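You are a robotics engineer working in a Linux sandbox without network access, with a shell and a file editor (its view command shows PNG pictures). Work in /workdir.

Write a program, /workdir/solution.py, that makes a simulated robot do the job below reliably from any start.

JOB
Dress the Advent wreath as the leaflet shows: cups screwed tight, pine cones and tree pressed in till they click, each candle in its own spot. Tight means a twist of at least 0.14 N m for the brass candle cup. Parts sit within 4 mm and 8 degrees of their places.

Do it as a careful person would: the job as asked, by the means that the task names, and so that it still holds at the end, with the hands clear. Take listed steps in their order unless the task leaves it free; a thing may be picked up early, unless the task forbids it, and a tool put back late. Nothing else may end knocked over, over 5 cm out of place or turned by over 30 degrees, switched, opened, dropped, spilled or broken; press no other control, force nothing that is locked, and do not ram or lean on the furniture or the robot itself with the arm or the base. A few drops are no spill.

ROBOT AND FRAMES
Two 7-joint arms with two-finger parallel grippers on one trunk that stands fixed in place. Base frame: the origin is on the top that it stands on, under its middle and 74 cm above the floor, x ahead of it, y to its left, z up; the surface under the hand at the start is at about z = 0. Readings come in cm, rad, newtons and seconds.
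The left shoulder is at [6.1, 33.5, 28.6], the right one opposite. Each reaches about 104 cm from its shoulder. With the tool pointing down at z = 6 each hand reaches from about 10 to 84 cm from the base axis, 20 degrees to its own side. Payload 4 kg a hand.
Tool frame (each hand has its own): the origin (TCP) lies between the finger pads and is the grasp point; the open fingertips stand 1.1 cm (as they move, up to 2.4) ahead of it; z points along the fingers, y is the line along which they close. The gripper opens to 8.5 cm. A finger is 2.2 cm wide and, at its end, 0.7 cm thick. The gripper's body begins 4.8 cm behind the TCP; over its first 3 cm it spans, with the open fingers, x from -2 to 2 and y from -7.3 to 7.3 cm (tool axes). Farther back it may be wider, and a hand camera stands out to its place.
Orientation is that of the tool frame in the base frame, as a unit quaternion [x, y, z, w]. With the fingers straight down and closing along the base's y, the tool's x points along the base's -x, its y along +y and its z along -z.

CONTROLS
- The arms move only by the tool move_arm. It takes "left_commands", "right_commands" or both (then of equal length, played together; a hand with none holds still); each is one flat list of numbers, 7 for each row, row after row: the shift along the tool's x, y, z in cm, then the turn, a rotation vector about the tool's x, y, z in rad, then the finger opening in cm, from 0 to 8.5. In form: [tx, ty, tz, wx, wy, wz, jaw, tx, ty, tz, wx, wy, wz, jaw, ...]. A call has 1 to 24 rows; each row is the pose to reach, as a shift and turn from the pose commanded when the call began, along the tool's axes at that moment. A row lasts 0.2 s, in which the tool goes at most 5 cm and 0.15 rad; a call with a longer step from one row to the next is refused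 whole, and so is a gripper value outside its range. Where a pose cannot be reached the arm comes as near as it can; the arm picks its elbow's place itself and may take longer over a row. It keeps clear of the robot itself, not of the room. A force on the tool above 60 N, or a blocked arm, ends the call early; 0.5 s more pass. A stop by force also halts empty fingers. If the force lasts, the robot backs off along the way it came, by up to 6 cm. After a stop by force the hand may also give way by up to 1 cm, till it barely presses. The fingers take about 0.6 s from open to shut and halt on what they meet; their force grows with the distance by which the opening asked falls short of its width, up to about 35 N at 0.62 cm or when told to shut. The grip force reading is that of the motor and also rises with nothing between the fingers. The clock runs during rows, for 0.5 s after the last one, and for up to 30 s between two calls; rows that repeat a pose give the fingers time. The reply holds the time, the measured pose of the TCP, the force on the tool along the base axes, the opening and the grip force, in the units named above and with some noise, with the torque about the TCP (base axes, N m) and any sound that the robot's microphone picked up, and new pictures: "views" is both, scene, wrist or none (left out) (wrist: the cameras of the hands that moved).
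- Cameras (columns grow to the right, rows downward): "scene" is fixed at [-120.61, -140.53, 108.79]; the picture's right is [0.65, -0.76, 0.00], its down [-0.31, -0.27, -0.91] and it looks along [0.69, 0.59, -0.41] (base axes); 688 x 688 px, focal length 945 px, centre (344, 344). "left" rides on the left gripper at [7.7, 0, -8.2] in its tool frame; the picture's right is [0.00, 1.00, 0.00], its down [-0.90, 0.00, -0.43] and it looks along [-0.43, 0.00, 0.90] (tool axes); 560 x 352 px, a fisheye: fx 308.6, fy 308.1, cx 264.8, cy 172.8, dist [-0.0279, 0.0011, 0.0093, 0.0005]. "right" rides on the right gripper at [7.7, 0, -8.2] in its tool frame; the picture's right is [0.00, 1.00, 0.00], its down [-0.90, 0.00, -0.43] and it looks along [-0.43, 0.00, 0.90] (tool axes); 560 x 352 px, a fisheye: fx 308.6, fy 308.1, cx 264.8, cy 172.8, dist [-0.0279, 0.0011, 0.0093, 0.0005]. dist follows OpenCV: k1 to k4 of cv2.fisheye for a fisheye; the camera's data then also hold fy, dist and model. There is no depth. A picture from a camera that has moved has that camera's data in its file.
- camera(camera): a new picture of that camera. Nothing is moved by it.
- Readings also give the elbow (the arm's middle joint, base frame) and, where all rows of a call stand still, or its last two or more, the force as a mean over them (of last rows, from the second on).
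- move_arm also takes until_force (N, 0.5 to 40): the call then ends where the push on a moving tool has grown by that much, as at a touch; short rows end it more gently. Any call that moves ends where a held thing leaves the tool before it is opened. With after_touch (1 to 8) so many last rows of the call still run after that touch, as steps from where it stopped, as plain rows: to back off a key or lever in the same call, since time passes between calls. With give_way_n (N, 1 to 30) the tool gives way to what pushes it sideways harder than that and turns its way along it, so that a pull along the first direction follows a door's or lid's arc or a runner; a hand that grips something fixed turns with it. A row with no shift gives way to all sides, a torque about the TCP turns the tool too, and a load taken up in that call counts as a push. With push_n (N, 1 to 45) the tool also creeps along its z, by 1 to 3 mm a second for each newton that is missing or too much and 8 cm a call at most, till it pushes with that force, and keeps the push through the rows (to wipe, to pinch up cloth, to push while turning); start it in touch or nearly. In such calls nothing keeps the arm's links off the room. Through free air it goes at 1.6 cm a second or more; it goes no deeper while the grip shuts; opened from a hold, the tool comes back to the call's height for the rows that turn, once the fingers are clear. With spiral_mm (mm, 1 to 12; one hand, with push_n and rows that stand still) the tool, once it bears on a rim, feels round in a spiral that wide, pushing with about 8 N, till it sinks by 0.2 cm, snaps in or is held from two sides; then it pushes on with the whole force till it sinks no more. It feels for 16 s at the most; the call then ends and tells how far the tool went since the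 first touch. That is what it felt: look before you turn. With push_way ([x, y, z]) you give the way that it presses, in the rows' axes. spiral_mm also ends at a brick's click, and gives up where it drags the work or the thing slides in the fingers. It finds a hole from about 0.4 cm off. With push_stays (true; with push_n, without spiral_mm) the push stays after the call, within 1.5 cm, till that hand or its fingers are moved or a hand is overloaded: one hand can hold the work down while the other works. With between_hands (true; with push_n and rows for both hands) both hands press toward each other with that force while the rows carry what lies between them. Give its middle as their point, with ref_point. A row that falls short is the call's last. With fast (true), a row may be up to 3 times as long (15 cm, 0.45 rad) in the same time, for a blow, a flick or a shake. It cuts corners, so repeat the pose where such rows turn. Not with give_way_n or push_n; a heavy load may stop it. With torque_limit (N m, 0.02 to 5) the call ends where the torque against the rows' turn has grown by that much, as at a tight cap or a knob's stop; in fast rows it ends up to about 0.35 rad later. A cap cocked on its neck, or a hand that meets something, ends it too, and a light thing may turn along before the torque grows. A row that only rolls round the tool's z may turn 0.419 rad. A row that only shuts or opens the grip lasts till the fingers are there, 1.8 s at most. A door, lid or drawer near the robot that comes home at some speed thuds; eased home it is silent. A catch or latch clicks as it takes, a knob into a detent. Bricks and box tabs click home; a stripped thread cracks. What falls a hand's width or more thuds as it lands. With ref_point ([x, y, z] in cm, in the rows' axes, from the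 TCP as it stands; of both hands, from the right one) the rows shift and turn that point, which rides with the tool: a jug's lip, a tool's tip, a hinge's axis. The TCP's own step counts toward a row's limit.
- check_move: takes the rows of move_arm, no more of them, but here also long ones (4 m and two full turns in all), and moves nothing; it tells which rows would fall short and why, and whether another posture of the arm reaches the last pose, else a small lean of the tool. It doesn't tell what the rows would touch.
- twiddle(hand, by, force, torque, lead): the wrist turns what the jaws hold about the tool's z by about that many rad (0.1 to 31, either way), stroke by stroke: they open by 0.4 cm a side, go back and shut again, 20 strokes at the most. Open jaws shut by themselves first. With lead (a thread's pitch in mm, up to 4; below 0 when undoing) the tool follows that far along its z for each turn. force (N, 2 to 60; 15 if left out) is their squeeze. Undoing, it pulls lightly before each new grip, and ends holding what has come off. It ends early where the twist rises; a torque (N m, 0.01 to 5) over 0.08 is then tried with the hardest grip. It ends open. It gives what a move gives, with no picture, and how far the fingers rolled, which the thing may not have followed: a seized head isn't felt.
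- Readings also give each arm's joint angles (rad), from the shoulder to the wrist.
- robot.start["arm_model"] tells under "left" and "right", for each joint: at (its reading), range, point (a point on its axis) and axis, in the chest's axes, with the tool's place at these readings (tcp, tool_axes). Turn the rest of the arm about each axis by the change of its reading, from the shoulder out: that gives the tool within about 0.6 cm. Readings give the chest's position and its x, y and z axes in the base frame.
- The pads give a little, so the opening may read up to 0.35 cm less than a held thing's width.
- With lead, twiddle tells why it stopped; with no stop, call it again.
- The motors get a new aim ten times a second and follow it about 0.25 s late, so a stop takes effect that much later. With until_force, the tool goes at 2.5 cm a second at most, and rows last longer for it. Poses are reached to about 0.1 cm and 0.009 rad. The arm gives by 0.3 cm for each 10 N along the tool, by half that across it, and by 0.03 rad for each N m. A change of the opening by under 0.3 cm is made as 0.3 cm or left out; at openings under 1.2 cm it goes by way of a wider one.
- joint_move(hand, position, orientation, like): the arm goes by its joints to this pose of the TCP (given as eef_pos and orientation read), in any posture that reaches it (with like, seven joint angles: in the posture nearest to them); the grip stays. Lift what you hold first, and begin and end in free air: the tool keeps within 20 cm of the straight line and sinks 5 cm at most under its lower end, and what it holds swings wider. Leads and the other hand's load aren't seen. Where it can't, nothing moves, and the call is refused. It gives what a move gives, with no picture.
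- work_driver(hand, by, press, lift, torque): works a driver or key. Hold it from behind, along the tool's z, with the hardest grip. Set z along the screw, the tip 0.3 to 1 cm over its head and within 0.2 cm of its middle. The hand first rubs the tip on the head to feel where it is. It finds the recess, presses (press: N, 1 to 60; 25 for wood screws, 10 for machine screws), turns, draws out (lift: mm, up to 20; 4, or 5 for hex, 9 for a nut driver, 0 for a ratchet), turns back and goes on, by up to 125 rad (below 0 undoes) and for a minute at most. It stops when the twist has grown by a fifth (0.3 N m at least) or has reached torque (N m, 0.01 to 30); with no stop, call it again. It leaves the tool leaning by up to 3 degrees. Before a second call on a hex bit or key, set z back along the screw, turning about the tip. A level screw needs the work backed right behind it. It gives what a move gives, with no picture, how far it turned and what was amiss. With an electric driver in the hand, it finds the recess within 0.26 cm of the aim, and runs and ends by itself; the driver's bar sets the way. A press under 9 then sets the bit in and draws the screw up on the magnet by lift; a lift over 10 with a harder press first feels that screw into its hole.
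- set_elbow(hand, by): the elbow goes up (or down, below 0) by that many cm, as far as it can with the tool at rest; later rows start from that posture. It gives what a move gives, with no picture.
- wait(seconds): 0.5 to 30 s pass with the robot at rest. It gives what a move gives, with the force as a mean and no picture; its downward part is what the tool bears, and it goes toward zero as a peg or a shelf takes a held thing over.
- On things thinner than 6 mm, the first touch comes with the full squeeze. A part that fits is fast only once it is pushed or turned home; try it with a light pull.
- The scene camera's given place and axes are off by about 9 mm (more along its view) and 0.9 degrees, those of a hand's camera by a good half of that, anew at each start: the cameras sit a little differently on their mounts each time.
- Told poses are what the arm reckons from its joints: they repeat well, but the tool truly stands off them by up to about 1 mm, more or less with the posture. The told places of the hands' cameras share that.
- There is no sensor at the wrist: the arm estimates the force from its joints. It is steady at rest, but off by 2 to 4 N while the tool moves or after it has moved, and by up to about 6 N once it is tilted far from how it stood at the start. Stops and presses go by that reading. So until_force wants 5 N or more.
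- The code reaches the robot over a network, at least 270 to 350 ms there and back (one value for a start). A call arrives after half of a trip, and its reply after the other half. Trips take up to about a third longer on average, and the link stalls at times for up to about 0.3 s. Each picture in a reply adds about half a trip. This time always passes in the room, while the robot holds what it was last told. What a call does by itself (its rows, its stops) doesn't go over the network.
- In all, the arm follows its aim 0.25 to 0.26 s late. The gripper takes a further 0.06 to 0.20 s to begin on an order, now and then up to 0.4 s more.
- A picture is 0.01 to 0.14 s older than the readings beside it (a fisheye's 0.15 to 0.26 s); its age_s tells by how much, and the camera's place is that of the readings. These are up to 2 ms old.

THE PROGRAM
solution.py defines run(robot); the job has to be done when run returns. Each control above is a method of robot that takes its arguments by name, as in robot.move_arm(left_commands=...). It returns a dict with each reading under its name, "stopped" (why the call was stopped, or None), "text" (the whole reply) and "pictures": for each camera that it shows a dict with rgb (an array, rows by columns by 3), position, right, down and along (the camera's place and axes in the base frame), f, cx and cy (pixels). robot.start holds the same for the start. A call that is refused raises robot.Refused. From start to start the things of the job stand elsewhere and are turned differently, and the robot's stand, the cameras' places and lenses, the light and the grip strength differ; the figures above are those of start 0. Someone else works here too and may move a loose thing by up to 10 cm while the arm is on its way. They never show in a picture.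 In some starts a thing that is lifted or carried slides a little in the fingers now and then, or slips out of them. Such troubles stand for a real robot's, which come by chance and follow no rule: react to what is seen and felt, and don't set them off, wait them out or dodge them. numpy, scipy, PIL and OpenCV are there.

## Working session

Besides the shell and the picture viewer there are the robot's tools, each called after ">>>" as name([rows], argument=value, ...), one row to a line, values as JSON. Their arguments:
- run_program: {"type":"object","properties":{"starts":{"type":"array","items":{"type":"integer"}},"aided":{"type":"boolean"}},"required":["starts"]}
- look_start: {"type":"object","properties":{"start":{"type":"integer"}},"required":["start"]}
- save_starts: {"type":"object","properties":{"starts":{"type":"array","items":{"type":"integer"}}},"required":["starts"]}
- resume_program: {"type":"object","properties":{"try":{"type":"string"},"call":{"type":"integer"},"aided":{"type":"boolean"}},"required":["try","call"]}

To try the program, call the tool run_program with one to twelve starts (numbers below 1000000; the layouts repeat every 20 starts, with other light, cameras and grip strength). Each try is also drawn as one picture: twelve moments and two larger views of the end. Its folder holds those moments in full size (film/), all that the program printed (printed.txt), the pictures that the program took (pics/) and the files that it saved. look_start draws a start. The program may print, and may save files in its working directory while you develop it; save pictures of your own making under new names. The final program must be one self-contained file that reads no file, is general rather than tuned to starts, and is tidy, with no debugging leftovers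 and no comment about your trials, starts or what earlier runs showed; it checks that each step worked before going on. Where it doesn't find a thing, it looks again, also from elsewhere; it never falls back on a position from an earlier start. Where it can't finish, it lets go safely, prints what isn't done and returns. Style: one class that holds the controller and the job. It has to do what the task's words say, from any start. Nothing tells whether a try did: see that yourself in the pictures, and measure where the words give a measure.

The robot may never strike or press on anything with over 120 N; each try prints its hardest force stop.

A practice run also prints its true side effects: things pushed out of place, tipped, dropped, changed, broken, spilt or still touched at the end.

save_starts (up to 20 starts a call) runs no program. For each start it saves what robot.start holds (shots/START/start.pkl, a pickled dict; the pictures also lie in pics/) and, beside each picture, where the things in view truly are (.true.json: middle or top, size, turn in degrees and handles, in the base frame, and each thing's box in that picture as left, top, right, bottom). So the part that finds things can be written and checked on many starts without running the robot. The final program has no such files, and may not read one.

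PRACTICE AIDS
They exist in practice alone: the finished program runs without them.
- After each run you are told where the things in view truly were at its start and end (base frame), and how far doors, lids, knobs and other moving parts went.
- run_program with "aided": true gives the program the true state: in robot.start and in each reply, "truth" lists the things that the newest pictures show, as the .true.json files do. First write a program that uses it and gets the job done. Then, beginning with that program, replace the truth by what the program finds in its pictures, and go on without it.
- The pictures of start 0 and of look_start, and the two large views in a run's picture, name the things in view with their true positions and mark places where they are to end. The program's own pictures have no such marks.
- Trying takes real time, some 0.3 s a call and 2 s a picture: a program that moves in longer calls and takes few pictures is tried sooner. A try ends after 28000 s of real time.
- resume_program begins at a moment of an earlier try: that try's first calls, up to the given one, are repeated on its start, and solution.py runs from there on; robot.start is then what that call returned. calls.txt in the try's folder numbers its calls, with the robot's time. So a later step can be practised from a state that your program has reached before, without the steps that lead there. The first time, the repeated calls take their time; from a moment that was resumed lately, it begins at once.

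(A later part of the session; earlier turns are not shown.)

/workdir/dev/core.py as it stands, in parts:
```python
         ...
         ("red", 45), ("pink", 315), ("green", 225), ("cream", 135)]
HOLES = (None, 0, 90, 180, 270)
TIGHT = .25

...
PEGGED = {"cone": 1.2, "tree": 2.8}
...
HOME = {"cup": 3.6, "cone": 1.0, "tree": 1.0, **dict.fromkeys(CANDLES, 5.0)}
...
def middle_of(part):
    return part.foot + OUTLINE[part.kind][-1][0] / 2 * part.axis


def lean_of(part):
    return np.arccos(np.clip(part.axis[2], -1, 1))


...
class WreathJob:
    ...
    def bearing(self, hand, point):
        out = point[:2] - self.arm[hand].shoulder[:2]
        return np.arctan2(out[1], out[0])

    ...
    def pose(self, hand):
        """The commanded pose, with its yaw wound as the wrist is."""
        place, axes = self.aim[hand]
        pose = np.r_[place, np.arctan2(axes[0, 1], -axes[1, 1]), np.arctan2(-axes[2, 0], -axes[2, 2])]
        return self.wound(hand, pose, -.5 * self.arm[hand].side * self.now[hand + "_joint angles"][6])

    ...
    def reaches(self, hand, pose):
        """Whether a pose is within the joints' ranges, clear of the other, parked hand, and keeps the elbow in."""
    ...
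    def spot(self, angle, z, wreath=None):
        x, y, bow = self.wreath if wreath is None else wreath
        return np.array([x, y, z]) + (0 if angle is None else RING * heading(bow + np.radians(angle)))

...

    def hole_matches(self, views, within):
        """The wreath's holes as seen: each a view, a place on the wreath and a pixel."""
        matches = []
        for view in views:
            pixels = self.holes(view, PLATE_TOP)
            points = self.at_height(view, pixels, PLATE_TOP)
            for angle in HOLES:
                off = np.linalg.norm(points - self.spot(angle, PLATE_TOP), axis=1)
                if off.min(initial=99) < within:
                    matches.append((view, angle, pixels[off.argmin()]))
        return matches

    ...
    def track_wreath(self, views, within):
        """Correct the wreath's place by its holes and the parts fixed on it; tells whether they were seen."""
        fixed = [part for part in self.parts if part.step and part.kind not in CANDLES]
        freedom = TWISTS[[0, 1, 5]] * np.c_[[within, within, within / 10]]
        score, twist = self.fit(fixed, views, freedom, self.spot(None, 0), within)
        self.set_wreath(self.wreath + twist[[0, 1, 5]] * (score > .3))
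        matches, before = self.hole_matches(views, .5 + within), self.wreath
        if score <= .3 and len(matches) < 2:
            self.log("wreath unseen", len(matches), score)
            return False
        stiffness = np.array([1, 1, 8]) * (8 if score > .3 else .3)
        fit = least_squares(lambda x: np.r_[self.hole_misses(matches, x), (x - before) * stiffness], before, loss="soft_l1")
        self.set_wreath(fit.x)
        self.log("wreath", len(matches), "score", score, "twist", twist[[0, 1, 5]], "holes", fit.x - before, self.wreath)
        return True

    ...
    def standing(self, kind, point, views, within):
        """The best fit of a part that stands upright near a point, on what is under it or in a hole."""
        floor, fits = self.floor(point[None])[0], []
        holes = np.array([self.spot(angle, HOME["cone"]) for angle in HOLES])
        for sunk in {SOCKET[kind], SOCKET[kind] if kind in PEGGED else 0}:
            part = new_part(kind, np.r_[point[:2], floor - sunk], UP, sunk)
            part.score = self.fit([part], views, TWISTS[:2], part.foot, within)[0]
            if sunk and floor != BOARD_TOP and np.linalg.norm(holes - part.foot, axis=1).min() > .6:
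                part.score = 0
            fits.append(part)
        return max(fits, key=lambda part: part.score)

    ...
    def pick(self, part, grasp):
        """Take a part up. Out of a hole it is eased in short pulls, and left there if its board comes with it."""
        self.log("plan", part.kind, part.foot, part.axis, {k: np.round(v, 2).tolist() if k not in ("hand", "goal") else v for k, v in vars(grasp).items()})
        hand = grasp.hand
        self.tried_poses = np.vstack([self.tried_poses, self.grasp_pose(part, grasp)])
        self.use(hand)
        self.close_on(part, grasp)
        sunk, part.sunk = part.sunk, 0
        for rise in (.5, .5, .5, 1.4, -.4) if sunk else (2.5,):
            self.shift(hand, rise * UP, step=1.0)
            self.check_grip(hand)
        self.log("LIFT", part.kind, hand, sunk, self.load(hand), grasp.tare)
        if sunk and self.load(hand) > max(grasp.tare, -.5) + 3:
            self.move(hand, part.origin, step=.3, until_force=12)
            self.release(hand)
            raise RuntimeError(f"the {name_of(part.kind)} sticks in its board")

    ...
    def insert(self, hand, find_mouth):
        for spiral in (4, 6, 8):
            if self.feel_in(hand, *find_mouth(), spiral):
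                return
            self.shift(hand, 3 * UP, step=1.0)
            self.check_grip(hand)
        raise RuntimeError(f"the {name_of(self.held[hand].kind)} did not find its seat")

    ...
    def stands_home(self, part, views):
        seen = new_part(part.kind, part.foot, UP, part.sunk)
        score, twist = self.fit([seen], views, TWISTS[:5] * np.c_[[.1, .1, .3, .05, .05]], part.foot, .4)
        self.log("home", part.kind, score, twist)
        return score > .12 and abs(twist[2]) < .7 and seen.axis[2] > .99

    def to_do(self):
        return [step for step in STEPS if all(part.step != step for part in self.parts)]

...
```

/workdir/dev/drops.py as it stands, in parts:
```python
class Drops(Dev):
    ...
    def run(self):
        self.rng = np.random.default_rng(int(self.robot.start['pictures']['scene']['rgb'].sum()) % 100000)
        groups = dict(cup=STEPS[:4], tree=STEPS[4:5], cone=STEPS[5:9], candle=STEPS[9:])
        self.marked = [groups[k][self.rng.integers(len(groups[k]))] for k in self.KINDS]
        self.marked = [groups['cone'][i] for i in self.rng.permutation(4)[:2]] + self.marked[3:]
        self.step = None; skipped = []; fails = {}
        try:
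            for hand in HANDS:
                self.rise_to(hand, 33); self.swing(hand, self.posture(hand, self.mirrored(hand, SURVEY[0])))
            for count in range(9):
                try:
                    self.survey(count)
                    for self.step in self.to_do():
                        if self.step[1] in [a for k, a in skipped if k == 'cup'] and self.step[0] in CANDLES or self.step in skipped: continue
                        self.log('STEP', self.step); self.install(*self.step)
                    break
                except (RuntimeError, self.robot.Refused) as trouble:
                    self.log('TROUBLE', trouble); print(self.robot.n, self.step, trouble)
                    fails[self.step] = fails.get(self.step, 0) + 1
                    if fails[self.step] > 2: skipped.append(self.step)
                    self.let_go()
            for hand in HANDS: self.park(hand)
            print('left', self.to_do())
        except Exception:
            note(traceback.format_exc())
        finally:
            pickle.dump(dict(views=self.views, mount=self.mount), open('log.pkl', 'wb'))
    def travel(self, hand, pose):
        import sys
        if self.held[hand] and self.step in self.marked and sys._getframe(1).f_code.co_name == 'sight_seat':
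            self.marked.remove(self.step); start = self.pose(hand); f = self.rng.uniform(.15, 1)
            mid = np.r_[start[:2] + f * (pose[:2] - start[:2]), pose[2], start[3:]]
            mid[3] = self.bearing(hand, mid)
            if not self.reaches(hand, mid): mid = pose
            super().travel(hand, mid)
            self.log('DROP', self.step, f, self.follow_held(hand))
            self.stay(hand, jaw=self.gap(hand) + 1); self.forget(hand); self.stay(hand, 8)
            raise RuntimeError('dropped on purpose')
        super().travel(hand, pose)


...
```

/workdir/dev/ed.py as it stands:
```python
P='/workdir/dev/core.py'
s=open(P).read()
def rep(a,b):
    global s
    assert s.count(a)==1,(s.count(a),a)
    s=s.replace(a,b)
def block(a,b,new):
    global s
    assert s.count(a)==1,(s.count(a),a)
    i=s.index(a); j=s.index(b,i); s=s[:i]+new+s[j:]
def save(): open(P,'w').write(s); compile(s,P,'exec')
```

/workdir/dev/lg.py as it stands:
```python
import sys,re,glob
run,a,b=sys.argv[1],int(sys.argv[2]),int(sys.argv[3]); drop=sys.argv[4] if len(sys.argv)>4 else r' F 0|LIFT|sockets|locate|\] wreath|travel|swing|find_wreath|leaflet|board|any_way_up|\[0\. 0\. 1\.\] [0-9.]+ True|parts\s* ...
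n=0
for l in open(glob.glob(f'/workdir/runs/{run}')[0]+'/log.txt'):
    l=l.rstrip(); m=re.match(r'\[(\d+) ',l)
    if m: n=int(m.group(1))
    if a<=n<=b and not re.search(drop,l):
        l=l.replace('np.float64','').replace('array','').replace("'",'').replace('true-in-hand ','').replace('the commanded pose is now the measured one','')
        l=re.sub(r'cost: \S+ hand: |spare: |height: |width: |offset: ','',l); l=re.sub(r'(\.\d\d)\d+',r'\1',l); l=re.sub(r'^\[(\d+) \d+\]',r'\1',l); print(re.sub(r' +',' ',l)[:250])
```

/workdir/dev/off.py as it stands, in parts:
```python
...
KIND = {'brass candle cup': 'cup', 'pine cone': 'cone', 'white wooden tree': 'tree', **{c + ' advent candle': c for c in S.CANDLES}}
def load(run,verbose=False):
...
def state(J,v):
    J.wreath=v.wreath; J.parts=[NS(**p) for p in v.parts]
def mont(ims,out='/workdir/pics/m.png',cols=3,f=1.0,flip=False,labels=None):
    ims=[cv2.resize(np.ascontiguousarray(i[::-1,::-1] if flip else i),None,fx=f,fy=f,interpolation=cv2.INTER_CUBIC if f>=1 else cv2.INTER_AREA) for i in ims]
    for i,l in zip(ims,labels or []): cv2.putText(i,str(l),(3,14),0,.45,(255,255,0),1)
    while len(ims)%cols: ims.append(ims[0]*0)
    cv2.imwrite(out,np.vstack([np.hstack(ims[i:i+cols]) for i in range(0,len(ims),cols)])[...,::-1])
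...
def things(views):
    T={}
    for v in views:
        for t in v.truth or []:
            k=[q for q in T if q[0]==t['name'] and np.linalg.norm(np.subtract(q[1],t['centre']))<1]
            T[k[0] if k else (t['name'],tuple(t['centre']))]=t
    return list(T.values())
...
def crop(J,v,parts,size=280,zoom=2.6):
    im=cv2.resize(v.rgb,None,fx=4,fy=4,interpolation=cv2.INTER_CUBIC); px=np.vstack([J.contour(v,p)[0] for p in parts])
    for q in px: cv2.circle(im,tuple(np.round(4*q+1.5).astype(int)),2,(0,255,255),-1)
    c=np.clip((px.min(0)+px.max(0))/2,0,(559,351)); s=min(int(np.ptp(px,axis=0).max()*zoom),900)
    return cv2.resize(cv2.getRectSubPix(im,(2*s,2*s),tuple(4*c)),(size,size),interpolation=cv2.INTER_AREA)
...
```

```bash
cd /workdir && python3 - <<'E'
import sys,re; sys.path.insert(0,'dev')
import ed
from ed import *
rep('HOLES = (None, 0, 90, 180, 270)\n','')
rep('for angle in HOLES:','for angle in self.empty_holes():')
rep('''        holes = np.array([self.spot(angle, HOME["cone"]) for angle in HOLES])
''','''        holes = [self.spot(angle, HOME["cone"]) for angle in self.empty_holes()]
''')
rep("np.linalg.norm(holes - part.foot, axis=1).min() > .6","all(np.linalg.norm(hole - part.foot) > .6 for hole in holes)")
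rep('''    def hole_matches(self, views, within):''','''    def empty_holes(self):
        return [angle for kind, angle in self.to_do() if kind in PEGGED]

    def hole_matches(self, views, within):''')
rep("self.hole_matches(views, .5 + within), self.wreath","self.hole_matches(views, .5 + within * (score <= .3)), self.wreath")
rep("seen.axis[2] > .99\n","lean_of(seen) < .2\n")
rep("max(grasp.tare, -.5) + 3:","max(grasp.tare, -.5) + 3.4:")
save()
E
grep -h "\] wreath [0-9]" runs/029_*/log.txt runs/030_*/log.txt | python3 -c "
import sys,re,numpy as np
R=[]
for l in sys.stdin:
    v=[float(x) for x in re.findall(r'-?\d+\.?\d*(?:e-?\d+)?',l.split('wreath')[1])]; R.append(v[:8])
R=np.array(R); h=np.hypot(R[:,5],R[:,6]); t=np.hypot(R[:,2],R[:,3])
print(len(R)); print(R[(h>.2)].round(2)); print('low score',R[(R[:,1]>0)&(R[:,1]<.36)].round(2)); print(np.percentile(t,[50,90,99,100]))"
```

```text
665
[[ 4.    0.28  0.07  0.2   0.02  0.19  0.13  0.  ]
 [ 1.    0.58 -0.42 -0.02 -0.01 -0.01 -0.78  0.  ]
 [ 1.    0.59 -0.44  0.2   0.02 -0.13  0.93  0.01]
 [ 1.    0.54 -0.64  0.09  0.03 -0.27 -0.02  0.02]
 [ 1.    0.58 -0.56  0.06  0.   -0.01  0.86  0.  ]]
low score [[ 4.    0.23 -0.13  0.08 -0.   -0.05 -0.01 -0.01]
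 [ 4.    0.19 -0.14  0.29  0.    0.    0.09  0.01]
 [ 4.    0.19 -0.04  0.17  0.01  0.1   0.04 -0.  ]
 [ 4.    0.26 -0.09 -0.05 -0.01  0.04  0.01 -0.02]
 [ 4.    0.26  0.03  0.08  0.    0.01 -0.    0.01]
 [ 4.    0.19  0.61  0.26  0.02  0.   -0.01  0.  ]
 [ 4.    0.21 -0.03  0.17  0.01  0.05 -0.03  0.  ]
 [ 4.    0.22 -0.09  0.08  0.01 -0.01 -0.01 -0.  ]
 [ 4.    0.14  0.56  0.16  0.02 -0.   -0.13  0.  ]
 [ 4.    0.28  0.07  0.2   0.02  0.19  0.13  0.  ]
 [ 4.    0.32 -0.04 -0.07  0.01  0.09  0.02 -0.01]
 [ 4.    0.32 -0.11 -0.01  0.01  0.1  -0.03 -0.01]
 [ 5.    0.21 -0.08  0.18 -0.04 -0.13 -0.05 -0.01]
 [ 4.    0.22 -0.01  0.21  0.01  0.02  0.01  0.02]
 [ 4.    0.17  0.59  0.33  0.01  0.04  0.04  0.  ]
 [ 5.    0.33 -0.02  0.    0.01  0.05 -0.01 -0.01]
 [ 4.    0.19 -0.25  0.11 -0.01 -0.18 -0.07  0.  ]
 [ 4.    0.31 -0.06  0.04  0.01  0.02 -0.01 -0.01]
 [ 4.    0.16 -0.18  0.2   0.   -0.    0.    0.  ]
 [ 4.    0.23 -0.06  0.14  0.01  0.01  0.05 -0.  ]
 [ 4.    0.19 -0.11  0.09  0.01  0.01  0.    0.  ]
 [ 4.    0.21 -0.06  0.02 -0.02  0.04 -0.17 -0.  ]
 [ 4.    0.23 -0.13  0.14  0.01  0.01  0.05  0.  ]
 [ 4.    0.24 -0.07  0.06  0.   -0.02 -0.    0.  ]
 [ 4.    0.21 -0.14  0.16 -0.   -0.02 -0.02 -0.  ]
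 [ 4.    0.29 -0.   -0.06  0.01  0.09 -0.07 -0.  ]
 [ 5.    0.25 -0.04  0.06  0.01  0.03  0.01  0.  ]]
[0.04       0.14142136 0.56568285 0.67601775]
```

```bash
cd /workdir && python3 - <<'E'
import sys,re; sys.path.insert(0,'dev')
from ed import *
rep("self.hole_matches(views, .5 + within * (score <= .3)), self.wreath","self.hole_matches(views, .5 + within), self.wreath")
save()
s=open('dev/drops.py').read()
s=s.replace("        self.marked = [groups['cone'][i] for i in self.rng.permutation(4)[:2]] + self.marked[3:]\n","")
s=s.replace("f = self.rng.uniform(.15, 1)","f = max(0, self.rng.uniform(-.2, .55))")
s=s.replace("            mid[3] = self.bearing(hand, mid)\n","            mid[2] = max(start[2], pose[2]) + 2 if f else start[2] + self.rng.uniform(0, 7)\n")
s=s.replace("if not self.reaches(hand, mid): mid = pose","if not self.reaches(hand, mid): mid = start")
open('dev/drops.py','w').write(s)
E
./mk hooks drops; cp dev/core.py dev/core_v9.py
```

```text
(no output)
```

>>> run_program(starts=[500,502,505,507,511,512,514,516,517,518], aided=true)

```text
start 500: the program ran to its end; ended at 2161 s after 982 calls; force stops 0; side effects: none; picture: runs/031_start500/film.png
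truly, at the start (base frame, cm): fir wreath middle [33.2, 7.0, 2.6], turned -92.0 degrees; cream advent candle middle [24.9, 29.8, 6.2], turned -83.0 degrees; green advent candle middle [23.9, 37.3, 5.5], turned -83.0 degrees; pink advent candle middle [32.8, 30.9, 4.7], turned -83.0 degrees; red advent candle middle [31.8, 38.3, 4.0], turned -83.0 degrees; brass candle cup middle [20.7, -20.2, 3.5], turned -80.0 degrees; brass candle cup middle [22.0, -27.6, 3.5], turned -80.0 degrees; brass candle cup middle [28.6, -18.8, 3.5], turned -80.0 degrees; brass candle cup middle [29.9, -26.2, 3.5], turned -80.0 degrees; pine cone middle [37.0, -17.4, 3.2], turned -80.0 degrees; pine cone middle [38.3, -24.7, 3.2], turned -80.0 degrees; pine cone middle [39.6, -32.1, 3.2], turned -80.0 degrees; pine cone middle [31.2, -33.6, 3.2], turned -80.0 degrees; white wooden tree middle [40.7, 35.9, 5.9], turned -83.0 degrees; second wreath parts board middle [31.5, -26.9, 1.3], turned -80.0 degrees; wreath leaflet middle [61.5, 34.5, 13.3], turned -90.0 degrees
truly, at the end (base frame, cm): fir wreath middle [33.3, 6.9, 2.6], turned -92.0 degrees; cream advent candle middle [38.7, 1.6, 11.0], turned -113.0 degrees; green advent candle middle [39.0, 11.8, 10.3], turned -86.0 degrees; pink advent candle middle [28.8, 12.1, 9.5], turned -113.0 degrees; red advent candle middle [28.5, 1.9, 8.8], turned 172.0 degrees; brass candle cup middle [38.7, 1.6, 5.3], turned -34.0 degrees; brass candle cup middle [39.0, 11.8, 5.3], turned -35.0 degrees; brass candle cup middle [28.5, 1.9, 5.3], turned 24.0 degrees; brass candle cup middle [28.8, 12.1, 5.3], turned -31.0 degrees; pine cone middle [33.5, -0.3, 3.8], turned -78.0 degrees; pine cone middle [40.9, 6.6, 3.8], turned -124.0 degrees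; pine cone middle [26.5, 7.1, 3.8], turned -64.0 degrees; pine cone middle [34.0, 14.1, 3.8], turned 40.0 degrees; white wooden tree middle [33.7, 6.9, 6.5], turned -90.0 degrees; first wreath parts board middle [33.2, 39.5, 0.9], turned -83.0 degrees; second wreath parts board middle [31.5, -26.9, 1.3], turned -80.0 degrees
117 ('cup', 45) dropped on purpose
368 ('tree', None) dropped on purpose
481 ('cone', 90) dropped on purpose
876 ('green', 225) dropped on purpose
left []

start 502: the program ran to its end; ended at 3169 s after 1300 calls; force stops 0; side effects: none; picture: runs/031_start502/film.png
truly, at the start (base frame, cm): fir wreath middle [35.0, 11.5, 2.6], turned -90.0 degrees; cream advent candle middle [23.4, 36.3, 6.2], turned -100.0 degrees; green advent candle middle [24.6, 43.7, 5.5], turned -100.0 degrees; pink advent candle middle [31.2, 35.0, 4.7], turned -100.0 degrees; red advent candle middle [32.5, 42.4, 4.0], turned -100.0 degrees; brass candle cup middle [20.5, -15.6, 3.5], turned -85.0 degrees; brass candle cup middle [21.1, -23.1, 3.5], turned -85.0 degrees; brass candle cup middle [28.5, -14.9, 3.5], turned -85.0 degrees; brass candle cup middle [29.1, -22.4, 3.5], turned -85.0 degrees; pine cone middle [36.9, -14.2, 3.2], turned -85.0 degrees; pine cone middle [37.6, -21.7, 3.2], turned -85.0 degrees; pine cone middle [38.2, -29.1, 3.2], turned -85.0 degrees; pine cone middle [29.7, -29.9, 3.2], turned -85.0 degrees; white wooden tree middle [40.3, 37.5, 5.9], turned -100.0 degrees; second wreath parts board middle [30.7, -23.3, 1.3], turned -85.0 degrees; wreath leaflet middle [61.5, 37.5, 13.3], turned -90.0 degrees
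truly, at the end (base frame, cm): fir wreath middle [35.1, 11.2, 2.6], turned -90.0 degrees; cream advent candle middle [33.3, 16.2, 5.9], turned 167.0 degrees; green advent candle middle [40.6, 16.3, 10.3], turned 167.0 degrees; pink advent candle middle [30.4, 16.2, 9.5], turned -147.0 degrees; red advent candle middle [30.5, 6.1, 8.8], turned -175.0 degrees; brass candle cup middle [40.7, 6.1, 5.3], turned -20.0 degrees; brass candle cup middle [40.6, 16.3, 5.3], turned -70.0 degrees; brass candle cup middle [30.5, 6.0, 5.3], turned -84.0 degrees; brass candle cup middle [30.4, 16.2, 5.3], turned -69.0 degrees; pine cone middle [35.6, 4.0, 3.8], turned -145.0 degrees; pine cone middle [42.8, 11.2, 3.8], turned -115.0 degrees; pine cone middle [28.4, 11.1, 3.8], turned -70.0 degrees; pine cone middle [35.5, 18.4, 3.8], turned 90.0 degrees; white wooden tree middle [35.6, 11.2, 6.5], turned -101.0 degrees; first wreath parts board middle [34.1, 43.1, 0.9], turned -100.0 degrees; second wreath parts board middle [30.6, -23.3, 1.3], turned -85.0 degrees
149 ('cup', 135) dropped on purpose
356 ('tree', None) dropped on purpose
590 ('cone', 270) dropped on purpose
853 ('cream', 135) dropped on purpose
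1058 ('cream', 135) the cream candle could not be brought into a pose to work from
1258 ('cream', 135) the cream candle could not be brought into a pose to work from
left [('cream', 135)]

start 505: the program ran to its end; ended at 2400 s after 1029 calls; force stops 0; side effects: none; picture: runs/031_start505/film.png
truly, at the start (base frame, cm): fir wreath middle [35.0, 11.2, 2.6], turned -93.0 degrees; cream advent candle middle [25.5, 35.0, 6.2], turned -90.0 degrees; green advent candle middle [25.5, 42.5, 5.5], turned -90.0 degrees; pink advent candle middle [33.5, 35.0, 4.7], turned -90.0 degrees; red advent candle middle [33.5, 42.5, 4.0], turned -90.0 degrees; brass candle cup middle [25.0, -13.3, 3.5], turned -87.0 degrees; brass candle cup middle [25.4, -20.8, 3.5], turned -87.0 degrees; brass candle cup middle [33.0, -12.9, 3.5], turned -87.0 degrees; brass candle cup middle [33.4, -20.4, 3.5], turned -87.0 degrees; pine cone middle [41.5, -12.4, 3.2], turned -87.0 degrees; pine cone middle [41.9, -19.9, 3.2], turned -87.0 degrees; pine cone middle [42.3, -27.4, 3.2], turned -87.0 degrees; pine cone middle [33.8, -27.9, 3.2], turned -87.0 degrees; white wooden tree middle [42.0, 39.0, 5.9], turned -90.0 degrees; second wreath parts board middle [35.0, -21.3, 1.3], turned -87.0 degrees; wreath leaflet middle [61.5, 37.5, 13.3], turned -90.0 degrees
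truly, at the end (base frame, cm): fir wreath middle [35.0, 11.2, 2.6], turned -93.0 degrees; cream advent candle middle [40.4, 5.9, 11.0], turned -105.0 degrees; green advent candle middle [40.8, 16.0, 10.3], turned 180.0 degrees; pink advent candle middle [30.7, 16.5, 9.5], turned -135.0 degrees; red advent candle middle [30.2, 6.3, 8.8], turned 179.0 degrees; brass candle cup middle [40.4, 5.9, 5.3], turned -132.0 degrees; brass candle cup middle [40.8, 16.0, 5.3], turned -39.0 degrees; brass candle cup middle [30.2, 6.3, 5.3], turned -158.0 degrees; brass candle cup middle [30.6, 16.5, 5.3], turned -72.0 degrees; pine cone middle [35.2, 4.0, 3.8], turned -147.0 degrees; pine cone middle [40.0, -48.3, 1.5], turned 172.0 degrees; pine cone middle [28.3, 11.5, 3.8], turned -73.0 degrees; pine cone middle [42.7, 10.9, 3.8], turned -72.0 degrees; white wooden tree middle [35.5, 11.2, 6.5], turned -50.0 degrees; first wreath parts board middle [35.0, 43.5, 0.9], turned -90.0 degrees; second wreath parts board middle [34.9, -20.9, 1.3], turned -87.0 degrees
114 ('cup', 45) dropped on purpose
349 ('tree', None) dropped on purpose
454 ('tree', None) the hand met something on its way to the tree
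595 ('cone', 180) dropped on purpose
712 ('cone', 270) no loose cone is to be seen
755 ('cone', 270) no loose cone is to be seen
795 ('cone', 270) no loose cone is to be seen
956 ('cream', 135) dropped on purpose
left [('cone', 270)]

start 507: the program ran to its end; ended at 2502 s after 1113 calls; force stops 0; side effects: none; picture: runs/031_start507/film.png
truly, at the start (base frame, cm): fir wreath middle [33.8, 6.3, 2.6], turned -89.0 degrees; cream advent candle middle [26.1, 30.7, 6.2], turned -71.0 degrees; green advent candle middle [23.7, 37.8, 5.5], turned -71.0 degrees; pink advent candle middle [33.7, 33.3, 4.7], turned -71.0 degrees; red advent candle middle [31.3, 40.4, 4.0], turned -71.0 degrees; brass candle cup middle [22.4, -20.3, 3.5], turned -80.0 degrees; brass candle cup middle [23.6, -27.7, 3.5], turned -80.0 degrees; brass candle cup middle [30.2, -19.0, 3.5], turned -80.0 degrees; brass candle cup middle [31.5, -26.4, 3.5], turned -80.0 degrees; pine cone middle [38.6, -17.5, 3.2], turned -80.0 degrees; pine cone middle [39.9, -24.9, 3.2], turned -80.0 degrees; pine cone middle [41.2, -32.3, 3.2], turned -80.0 degrees; pine cone middle [32.8, -33.7, 3.2], turned -80.0 degrees; white wooden tree middle [40.5, 39.8, 5.9], turned -71.0 degrees; second wreath parts board middle [33.2, -27.1, 1.3], turned -80.0 degrees; wreath leaflet middle [61.5, 32.5, 13.3], turned -90.0 degrees
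truly, at the end (base frame, cm): fir wreath middle [33.8, 6.2, 2.6], turned -89.0 degrees; cream advent candle middle [39.5, 1.2, 11.0], turned -101.0 degrees; green advent candle middle [39.4, 11.4, 10.3], turned -44.0 degrees; pink advent candle middle [29.2, 11.2, 9.5], turned -131.0 degrees; red advent candle middle [29.3, 1.0, 8.8], turned 169.0 degrees; brass candle cup middle [39.5, 1.2, 5.3], turned -34.0 degrees; brass candle cup middle [39.3, 11.4, 5.3], turned -35.0 degrees; brass candle cup middle [29.3, 1.0, 5.3], turned -155.0 degrees; brass candle cup middle [29.2, 11.2, 5.3], turned -32.0 degrees; pine cone middle [34.4, -1.0, 3.8], turned -31.0 degrees; pine cone middle [41.5, 6.3, 3.8], turned -124.0 degrees; pine cone middle [27.1, 6.1, 3.8], turned -65.0 degrees; pine cone middle [34.2, 13.4, 3.8], turned -5.0 degrees; white wooden tree middle [34.3, 6.2, 6.5], turned -130.0 degrees; first wreath parts board middle [32.4, 41.8, 0.9], turned -71.0 degrees; second wreath parts board middle [33.1, -27.1, 1.3], turned -80.0 degrees
117 ('cup', 45) dropped on purpose
437 ('tree', None) dropped on purpose
543 ('cone', 90) dropped on purpose
886 ('green', 225) dropped on purpose
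990 ('green', 225) the green candle did not find its seat
left []

start 511: the program ran to its end; ended at 3223 s after 1275 calls; force stops 0; side effects: none; picture: runs/031_start511/film.png
truly, at the start (base frame, cm): fir wreath middle [34.8, 6.3, 2.6], turned -92.0 degrees; cream advent candle middle [23.1, 27.8, 6.2], turned -86.0 degrees; green advent candle middle [22.6, 35.2, 5.5], turned -86.0 degrees; pink advent candle middle [31.1, 28.3, 4.7], turned -86.0 degrees; red advent candle middle [48.7, 26.6, 3.8], turned 4.0 degrees; brass candle cup middle [22.9, -17.7, 3.5], turned -91.0 degrees; brass candle cup middle [22.8, -25.2, 3.5], turned -91.0 degrees; brass candle cup middle [30.9, -17.9, 3.5], turned -91.0 degrees; brass candle cup middle [30.8, -25.4, 3.5], turned -91.0 degrees; pine cone middle [39.4, -18.0, 3.2], turned -91.0 degrees; pine cone middle [39.3, -25.5, 3.2], turned -91.0 degrees; pine cone middle [39.2, -33.0, 3.2], turned -91.0 degrees; pine cone middle [30.7, -32.9, 3.2], turned -91.0 degrees; white wooden tree middle [39.3, 32.9, 5.9], turned -86.0 degrees; second wreath parts board middle [32.3, -26.4, 1.3], turned -91.0 degrees; wreath leaflet middle [61.3, 30.8, 13.3], turned -89.0 degrees
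truly, at the end (base frame, cm): fir wreath middle [34.9, 6.3, 2.6], turned -92.0 degrees; cream advent candle middle [40.3, 1.0, 11.0], turned -116.0 degrees; green advent candle middle [40.6, 11.2, 10.3], turned -176.0 degrees; pink advent candle middle [30.4, 11.5, 9.5], turned -116.0 degrees; red advent candle middle [37.2, 11.3, 4.5], turned -73.0 degrees; brass candle cup middle [40.3, 1.0, 5.3], turned -44.0 degrees; brass candle cup middle [40.6, 11.2, 5.3], turned -98.0 degrees; brass candle cup middle [30.1, 1.4, 5.3], turned 65.0 degrees; brass candle cup middle [30.4, 11.5, 5.3], turned -45.0 degrees; pine cone middle [35.1, -0.9, 3.8], turned -151.0 degrees; pine cone middle [42.5, 6.1, 3.8], turned -136.0 degrees; pine cone middle [35.6, 13.5, 3.8], turned -74.0 degrees; pine cone middle [28.1, 6.5, 3.8], turned 18.0 degrees; white wooden tree middle [35.3, 6.3, 6.5], turned 166.0 degrees; first wreath parts board middle [32.0, 36.9, 0.9], turned -86.0 degrees; second wreath parts board middle [32.3, -26.4, 1.3], turned -91.0 degrees
223 ('cup', 225) dropped on purpose
329 ('tree', None) dropped on purpose
549 ('cone', 0) dropped on purpose
716 ('red', 45) dropped on purpose
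924 ('red', 45) the red candle could not be brought into a pose to work from
1135 ('red', 45) the red candle could not be brought into a pose to work from
left [('red', 45)]

start 512: the program ran to its end; ended at 3198 s after 1354 calls; force stops 0; side effects: none; picture: runs/031_start512/film.png
truly, at the start (base frame, cm): fir wreath middle [35.0, 11.5, 2.6], turned -90.0 degrees; cream advent candle middle [25.3, 34.1, 6.2], turned -90.0 degrees; green advent candle middle [25.3, 41.6, 5.5], turned -90.0 degrees; pink advent candle middle [33.3, 34.0, 4.7], turned -90.0 degrees; red advent candle middle [33.3, 41.5, 4.0], turned -90.0 degrees; brass candle cup middle [15.5, -4.1, 1.7], turned -7.0 degrees; brass candle cup middle [26.4, -23.3, 3.5], turned -83.0 degrees; brass candle cup middle [33.4, -14.9, 3.5], turned -83.0 degrees; brass candle cup middle [34.3, -22.4, 3.5], turned -83.0 degrees; pine cone middle [41.9, -13.9, 3.2], turned -83.0 degrees; pine cone middle [42.8, -21.4, 3.2], turned -83.0 degrees; pine cone middle [43.7, -28.8, 3.2], turned -83.0 degrees; pine cone middle [35.2, -29.8, 3.2], turned -83.0 degrees; white wooden tree middle [41.8, 38.0, 5.9], turned -90.0 degrees; second wreath parts board middle [35.9, -23.2, 1.3], turned -83.0 degrees; wreath leaflet middle [61.5, 37.5, 13.3], turned -90.0 degrees
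truly, at the end (base frame, cm): fir wreath middle [35.0, 11.4, 2.6], turned -90.0 degrees; cream advent candle middle [40.5, 6.3, 11.0], turned -151.0 degrees; green advent candle middle [40.5, 16.4, 10.3], turned 150.0 degrees; pink advent candle middle [30.4, 16.5, 9.5], turned -136.0 degrees; red advent candle middle [33.4, 30.8, 1.1], turned -91.0 degrees; brass candle cup middle [30.4, 6.3, 5.3], turned 22.0 degrees; brass candle cup middle [40.6, 16.5, 5.3], turned -35.0 degrees; brass candle cup middle [40.5, 6.3, 5.3], turned -128.0 degrees; brass candle cup middle [30.4, 16.5, 5.3], turned -36.0 degrees; pine cone middle [35.4, 4.2, 3.8], turned -141.0 degrees; pine cone middle [42.7, 11.4, 3.8], turned -128.0 degrees; pine cone middle [28.3, 11.4, 3.8], turned -67.0 degrees; pine cone middle [35.5, 18.6, 3.8], turned -91.0 degrees; white wooden tree middle [35.5, 11.4, 6.5], turned -179.0 degrees; first wreath parts board middle [35.3, 46.7, 0.9], turned -91.0 degrees; second wreath parts board middle [35.9, -23.2, 1.3], turned -83.0 degrees
143 ('cup', 45) dropped on purpose
[211 459] LOST cup
211 ('cup', 45) a part slipped out of the right hand
443 ('tree', None) dropped on purpose
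633 ('cone', 270) dropped on purpose
787 ('red', 45) dropped on purpose
999 ('red', 45) the red candle could not be brought into a pose to work from
1209 ('red', 45) the red candle could not be brought into a pose to work from
left [('red', 45)]

start 514: the program ran to its end; ended at 2104 s after 968 calls; force stops 0; side effects: none; picture: runs/031_start514/film.png
truly, at the start (base frame, cm): fir wreath middle [27.2, 11.2, 2.6], turned -90.0 degrees; cream advent candle middle [18.6, 32.8, 6.2], turned -88.0 degrees; green advent candle middle [18.3, 40.3, 5.5], turned -88.0 degrees; pink advent candle middle [26.6, 33.1, 4.7], turned -88.0 degrees; red advent candle middle [43.6, 32.1, 3.8], turned -69.0 degrees; brass candle cup middle [19.1, -15.0, 3.5], turned -82.0 degrees; brass candle cup middle [20.1, -22.4, 3.5], turned -82.0 degrees; brass candle cup middle [27.0, -13.9, 3.5], turned -82.0 degrees; brass candle cup middle [28.1, -21.3, 3.5], turned -82.0 degrees; pine cone middle [35.4, -12.6, 3.2], turned -82.0 degrees; pine cone middle [36.5, -20.1, 3.2], turned -82.0 degrees; pine cone middle [37.5, -27.5, 3.2], turned -82.0 degrees; pine cone middle [29.1, -28.7, 3.2], turned -82.0 degrees; white wooden tree middle [34.9, 37.4, 5.9], turned -88.0 degrees; wreath leaflet middle [56.5, 37.5, 13.3], turned -90.0 degrees; second wreath parts board middle [29.7, -22.1, 1.3], turned -82.0 degrees
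truly, at the end (base frame, cm): fir wreath middle [27.2, 11.2, 2.6], turned -89.0 degrees; cream advent candle middle [32.8, 6.2, 11.0], turned -118.0 degrees; green advent candle middle [32.8, 16.4, 10.3], turned -163.0 degrees; pink advent candle middle [22.6, 16.3, 9.5], turned -118.0 degrees; red advent candle middle [22.7, 6.1, 8.8], turned -59.0 degrees; brass candle cup middle [32.8, 6.2, 5.3], turned -69.0 degrees; brass candle cup middle [32.7, 16.4, 5.3], turned -65.0 degrees; brass candle cup middle [22.6, 6.1, 5.3], turned -81.0 degrees; brass candle cup middle [22.6, 16.3, 5.3], turned -52.0 degrees; pine cone middle [27.8, 4.0, 3.8], turned -141.0 degrees; pine cone middle [34.9, 11.3, 3.8], turned -111.0 degrees; pine cone middle [20.5, 11.2, 3.8], turned 169.0 degrees; pine cone middle [27.6, 18.4, 3.8], turned -19.0 degrees; white wooden tree middle [27.7, 11.2, 6.5], turned -179.0 degrees; first wreath parts board middle [27.8, 41.6, 0.9], turned -88.0 degrees; wreath leaflet middle [56.5, 37.5, 13.3], turned -90.0 degrees
153 ('cup', 135) dropped on purpose
337 ('tree', None) dropped on purpose
504 ('cone', 0) dropped on purpose
781 ('red', 45) dropped on purpose
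left []

start 516: the program ran to its end; ended at 2227 s after 944 calls; force stops 0; side effects: none; picture: runs/031_start516/film.png
truly, at the start (base frame, cm): fir wreath middle [30.3, 12.0, 2.6], turned -91.0 degrees; cream advent candle middle [20.3, 36.8, 6.2], turned -87.0 degrees; green advent candle middle [19.9, 44.3, 5.5], turned -87.0 degrees; pink advent candle middle [28.3, 37.2, 4.7], turned -87.0 degrees; red advent candle middle [27.9, 44.7, 4.0], turned -87.0 degrees; brass candle cup middle [9.6, -5.0, 1.7], turned 41.0 degrees; brass candle cup middle [19.3, -17.9, 3.5], turned -87.0 degrees; brass candle cup middle [27.0, -10.0, 3.5], turned -87.0 degrees; brass candle cup middle [27.3, -17.5, 3.5], turned -87.0 degrees; pine cone middle [35.5, -9.6, 3.2], turned -87.0 degrees; pine cone middle [35.8, -17.1, 3.2], turned -87.0 degrees; pine cone middle [36.2, -24.6, 3.2], turned -87.0 degrees; pine cone middle [27.7, -25.0, 3.2], turned -87.0 degrees; white wooden tree middle [36.6, 41.6, 5.9], turned -87.0 degrees; wreath leaflet middle [57.5, 35.5, 13.3], turned -90.0 degrees; second wreath parts board middle [28.9, -18.5, 1.3], turned -87.0 degrees
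truly, at the end (base frame, cm): fir wreath middle [30.3, 11.9, 2.6], turned -91.0 degrees; cream advent candle middle [35.8, 6.7, 11.0], turned -147.0 degrees; green advent candle middle [36.0, 16.9, 10.3], turned -100.0 degrees; pink advent candle middle [25.8, 17.1, 9.5], turned -148.0 degrees; red advent candle middle [25.6, 6.9, 8.8], turned 168.0 degrees; brass candle cup middle [35.8, 6.7, 5.3], turned 89.0 degrees; brass candle cup middle [36.0, 16.9, 5.3], turned 37.0 degrees; brass candle cup middle [25.6, 6.9, 5.3], turned -73.0 degrees; brass candle cup middle [25.8, 17.1, 5.3], turned -58.0 degrees; pine cone middle [30.7, 4.7, 3.8], turned -147.0 degrees; pine cone middle [38.0, 11.8, 3.8], turned 128.0 degrees; pine cone middle [23.6, 12.0, 3.8], turned -71.0 degrees; pine cone middle [30.9, 19.1, 3.8], turned -27.0 degrees; white wooden tree middle [30.8, 11.9, 6.5], turned 21.0 degrees; first wreath parts board middle [29.4, 45.8, 0.9], turned -87.0 degrees; wreath leaflet middle [57.5, 35.5, 13.3], turned -90.0 degrees
246 ('cup', 225) dropped on purpose
400 ('tree', None) dropped on purpose
542 ('cone', 180) dropped on purpose
[601 1607] WRONG refused left [ 1.57  0.5   0.    1.09 -0.03  1.53  0.01]
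[601 1607] WRONG refused left [ 1.58  0.51  0.    1.07  0.03  1.57 -1.01]
832 ('green', 225) dropped on purpose
left []

start 517: the program ran to its end; ended at 2467 s after 1054 calls; force stops 0; side effects: none; picture: runs/031_start517/film.png
truly, at the start (base frame, cm): fir wreath middle [30.0, -3.5, 2.6], turned -90.0 degrees; cream advent candle middle [18.5, 19.2, 6.2], turned -90.0 degrees; green advent candle middle [18.5, 26.7, 5.5], turned -90.0 degrees; pink advent candle middle [26.5, 19.1, 4.7], turned -90.0 degrees; red advent candle middle [26.5, 26.6, 4.0], turned -90.0 degrees; brass candle cup middle [18.6, -28.9, 3.5], turned -82.0 degrees; brass candle cup middle [19.7, -36.3, 3.5], turned -82.0 degrees; brass candle cup middle [26.5, -27.8, 3.5], turned -82.0 degrees; brass candle cup middle [27.6, -35.2, 3.5], turned -82.0 degrees; pine cone middle [35.0, -26.6, 3.2], turned -82.0 degrees; pine cone middle [36.0, -34.0, 3.2], turned -82.0 degrees; pine cone middle [37.1, -41.4, 3.2], turned -82.0 degrees; pine cone middle [28.6, -42.6, 3.2], turned -82.0 degrees; white wooden tree middle [46.2, 25.6, 3.9], turned 98.0 degrees; second wreath parts board middle [29.2, -36.0, 1.3], turned -82.0 degrees; wreath leaflet middle [56.5, 22.5, 13.3], turned -90.0 degrees
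truly, at the end (base frame, cm): fir wreath middle [30.1, -3.6, 2.6], turned -92.0 degrees; cream advent candle middle [35.6, -8.9, 11.0], turned -136.0 degrees; green advent candle middle [35.9, 1.3, 10.3], turned -145.0 degrees; pink advent candle middle [25.7, 1.5, 9.5], turned -155.0 degrees; red advent candle middle [25.4, -8.6, 8.8], turned -90.0 degrees; brass candle cup middle [35.6, -8.9, 5.3], turned -126.0 degrees; brass candle cup middle [35.8, 1.3, 5.3], turned -22.0 degrees; brass candle cup middle [25.4, -8.6, 5.3], turned -95.0 degrees; brass candle cup middle [25.7, 1.6, 5.3], turned -36.0 degrees; pine cone middle [30.4, -10.9, 3.8], turned -141.0 degrees; pine cone middle [37.8, -3.8, 3.8], turned -2.0 degrees; pine cone middle [23.4, -3.5, 3.8], turned -4.0 degrees; pine cone middle [30.8, 3.5, 3.8], turned 179.0 degrees; white wooden tree middle [30.6, -3.7, 6.5], turned -159.0 degrees; second wreath parts board middle [29.1, -36.0, 1.3], turned -82.0 degrees; first wreath parts board middle [28.0, 27.6, 0.9], turned -90.0 degrees
154 ('cup', 135) dropped on purpose
422 ('tree', None) dropped on purpose
631 ('cone', 270) dropped on purpose
[704 1751] LOST cone
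704 ('cone', 270) a part slipped out of the right hand
892 ('pink', 315) dropped on purpose
left []

start 518: the program ran to its end; ended at 2236 s after 955 calls; force stops 0; side effects: none; picture: runs/031_start518/film.png
truly, at the start (base frame, cm): fir wreath middle [31.6, 7.0, 2.6], turned -93.0 degrees; cream advent candle middle [24.0, 28.5, 6.2], turned -90.0 degrees; green advent candle middle [24.0, 36.0, 5.5], turned -90.0 degrees; pink advent candle middle [32.0, 28.5, 4.7], turned -90.0 degrees; red advent candle middle [32.0, 36.0, 4.0], turned -90.0 degrees; brass candle cup middle [22.4, -23.9, 3.5], turned -68.0 degrees; brass candle cup middle [25.2, -30.8, 3.5], turned -68.0 degrees; brass candle cup middle [29.9, -20.9, 3.5], turned -68.0 degrees; brass candle cup middle [32.7, -27.9, 3.5], turned -68.0 degrees; pine cone middle [37.8, -17.8, 3.2], turned -68.0 degrees; pine cone middle [40.5, -24.7, 3.2], turned -68.0 degrees; pine cone middle [43.3, -31.7, 3.2], turned -68.0 degrees; pine cone middle [35.4, -34.8, 3.2], turned -68.0 degrees; white wooden tree middle [40.5, 32.5, 5.9], turned -90.0 degrees; second wreath parts board middle [34.4, -28.3, 1.3], turned -68.0 degrees; wreath leaflet middle [60.4, 29.8, 13.3], turned -90.0 degrees
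truly, at the end (base frame, cm): fir wreath middle [31.6, 7.0, 2.6], turned -93.0 degrees; cream advent candle middle [36.9, 1.7, 11.0], turned -120.0 degrees; green advent candle middle [37.4, 11.9, 10.3], turned -165.0 degrees; pink advent candle middle [27.2, 12.4, 9.5], turned -59.0 degrees; red advent candle middle [26.7, 2.2, 8.8], turned 165.0 degrees; brass candle cup middle [36.9, 1.7, 5.3], turned -83.0 degrees; brass candle cup middle [37.4, 11.9, 5.3], turned -24.0 degrees; brass candle cup middle [26.7, 2.2, 5.3], turned -77.0 degrees; brass candle cup middle [27.2, 12.3, 5.3], turned 7.0 degrees; pine cone middle [31.7, -0.2, 3.8], turned -131.0 degrees; pine cone middle [39.2, 6.7, 3.8], turned 3.0 degrees; pine cone middle [24.9, 7.4, 3.8], turned -55.0 degrees; pine cone middle [32.4, 14.2, 3.8], turned 58.0 degrees; white wooden tree middle [32.1, 7.0, 6.5], turned -26.0 degrees; first wreath parts board middle [33.5, 37.0, 0.9], turned -90.0 degrees; second wreath parts board middle [34.4, -28.2, 1.3], turned -68.0 degrees
117 ('cup', 45) dropped on purpose
324 ('tree', None) dropped on purpose
582 ('cone', 270) dropped on purpose
803 ('pink', 315) dropped on purpose
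left []
```

```bash
cd /workdir; cat > /tmp/c1.py <<'E'
import sys; sys.path.insert(0,'/workdir/dev')
from off import *
ims=[]
for a in sys.argv[1:]:
    run,n,kind=a.split(':'); J,V=load(run); n=int(n)
    E=[v for v in V if v.call>n and v.tag.startswith('examine')][:3]; nx=V[E[-1].index+1]; state(J,nx)
    p=[p for p in J.parts if p.kind==kind and not p.step][-1]; t=[t for t in things(E) if KIND.get(t['name'])==kind]
    print(a,E[-1].call,nx.call,p.foot,p.axis,middle_of(p),[(q['centre'],q['tilt']) for q in t][:1])
    ims+=[crop(J,v,[p],size=330,zoom=4.5) for v in E]
mont(ims,cols=3)
E
python3 /tmp/c1.py 031_start502:853:cream 031_start511:716:red 031_start512:787:red; python3 dev/lg.py 031_start505 712 756 'travel|swing|\[0\. 0\. 1\.\]' | cut -c1-150
```

```text
031_start502:853:cream 913 927 [34.06 21.46  6.69] [-0.16 -0.98 -0.13] [33.08 15.59  5.94] [([33.1, 15.6, 5.8], 97)]
031_start511:716:red 777 789 [38.67 14.6   6.55] [-0.35 -0.8  -0.49] [37.34 11.6   4.73] [([37.3, 11.6, 4.7], 117)]
031_start512:787:red 843 859 [32.5  27.34  1.14] [-0.75 -0.66 -0.  ] [29.69 24.86  1.14] [([29.7, 24.9, 1.1], 90)]
712 wreath 1 score 0.52 twist [-0.02 -0.02 -0. ] holes [-0. 0. 0.] [35.39 11.2 3.1 ]
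712 STEP (cone, 270)
712 TROUBLE no loose cone is to be seen
755 find_wreath [35.98 11.05 3.08] 0.76
755 wreath 6 score 0.59 twist [-0.54 0.1 0.01] holes [ 0.01 -0.02 -0. ] [35.46 11.13 3.09]
755 leaflet [51.1 37.69 0.01] 0.79 bounds ((73.0), (-50.0), (73.0))
755 board [ 34.9 -20.84 0.03] 0.90
755 board [34.94 43.12 -0.01] 0.85
755 sockets [41.99 38.96 1.8 ] [ 42.17 -27.14 1.8 ] [ 41.8 -19.63 1.8 ] [ 41.45 -12.14 1.8 ] [ 33.69 -27.51 1.8 ]
755 any_way_up cone [ 40.06 -51.28 1.21] [-0.01 1. 0.04] 0.42 upright 0
755 parts
755 STEP (cone, 270)
755 TROUBLE no loose cone is to be seen
```

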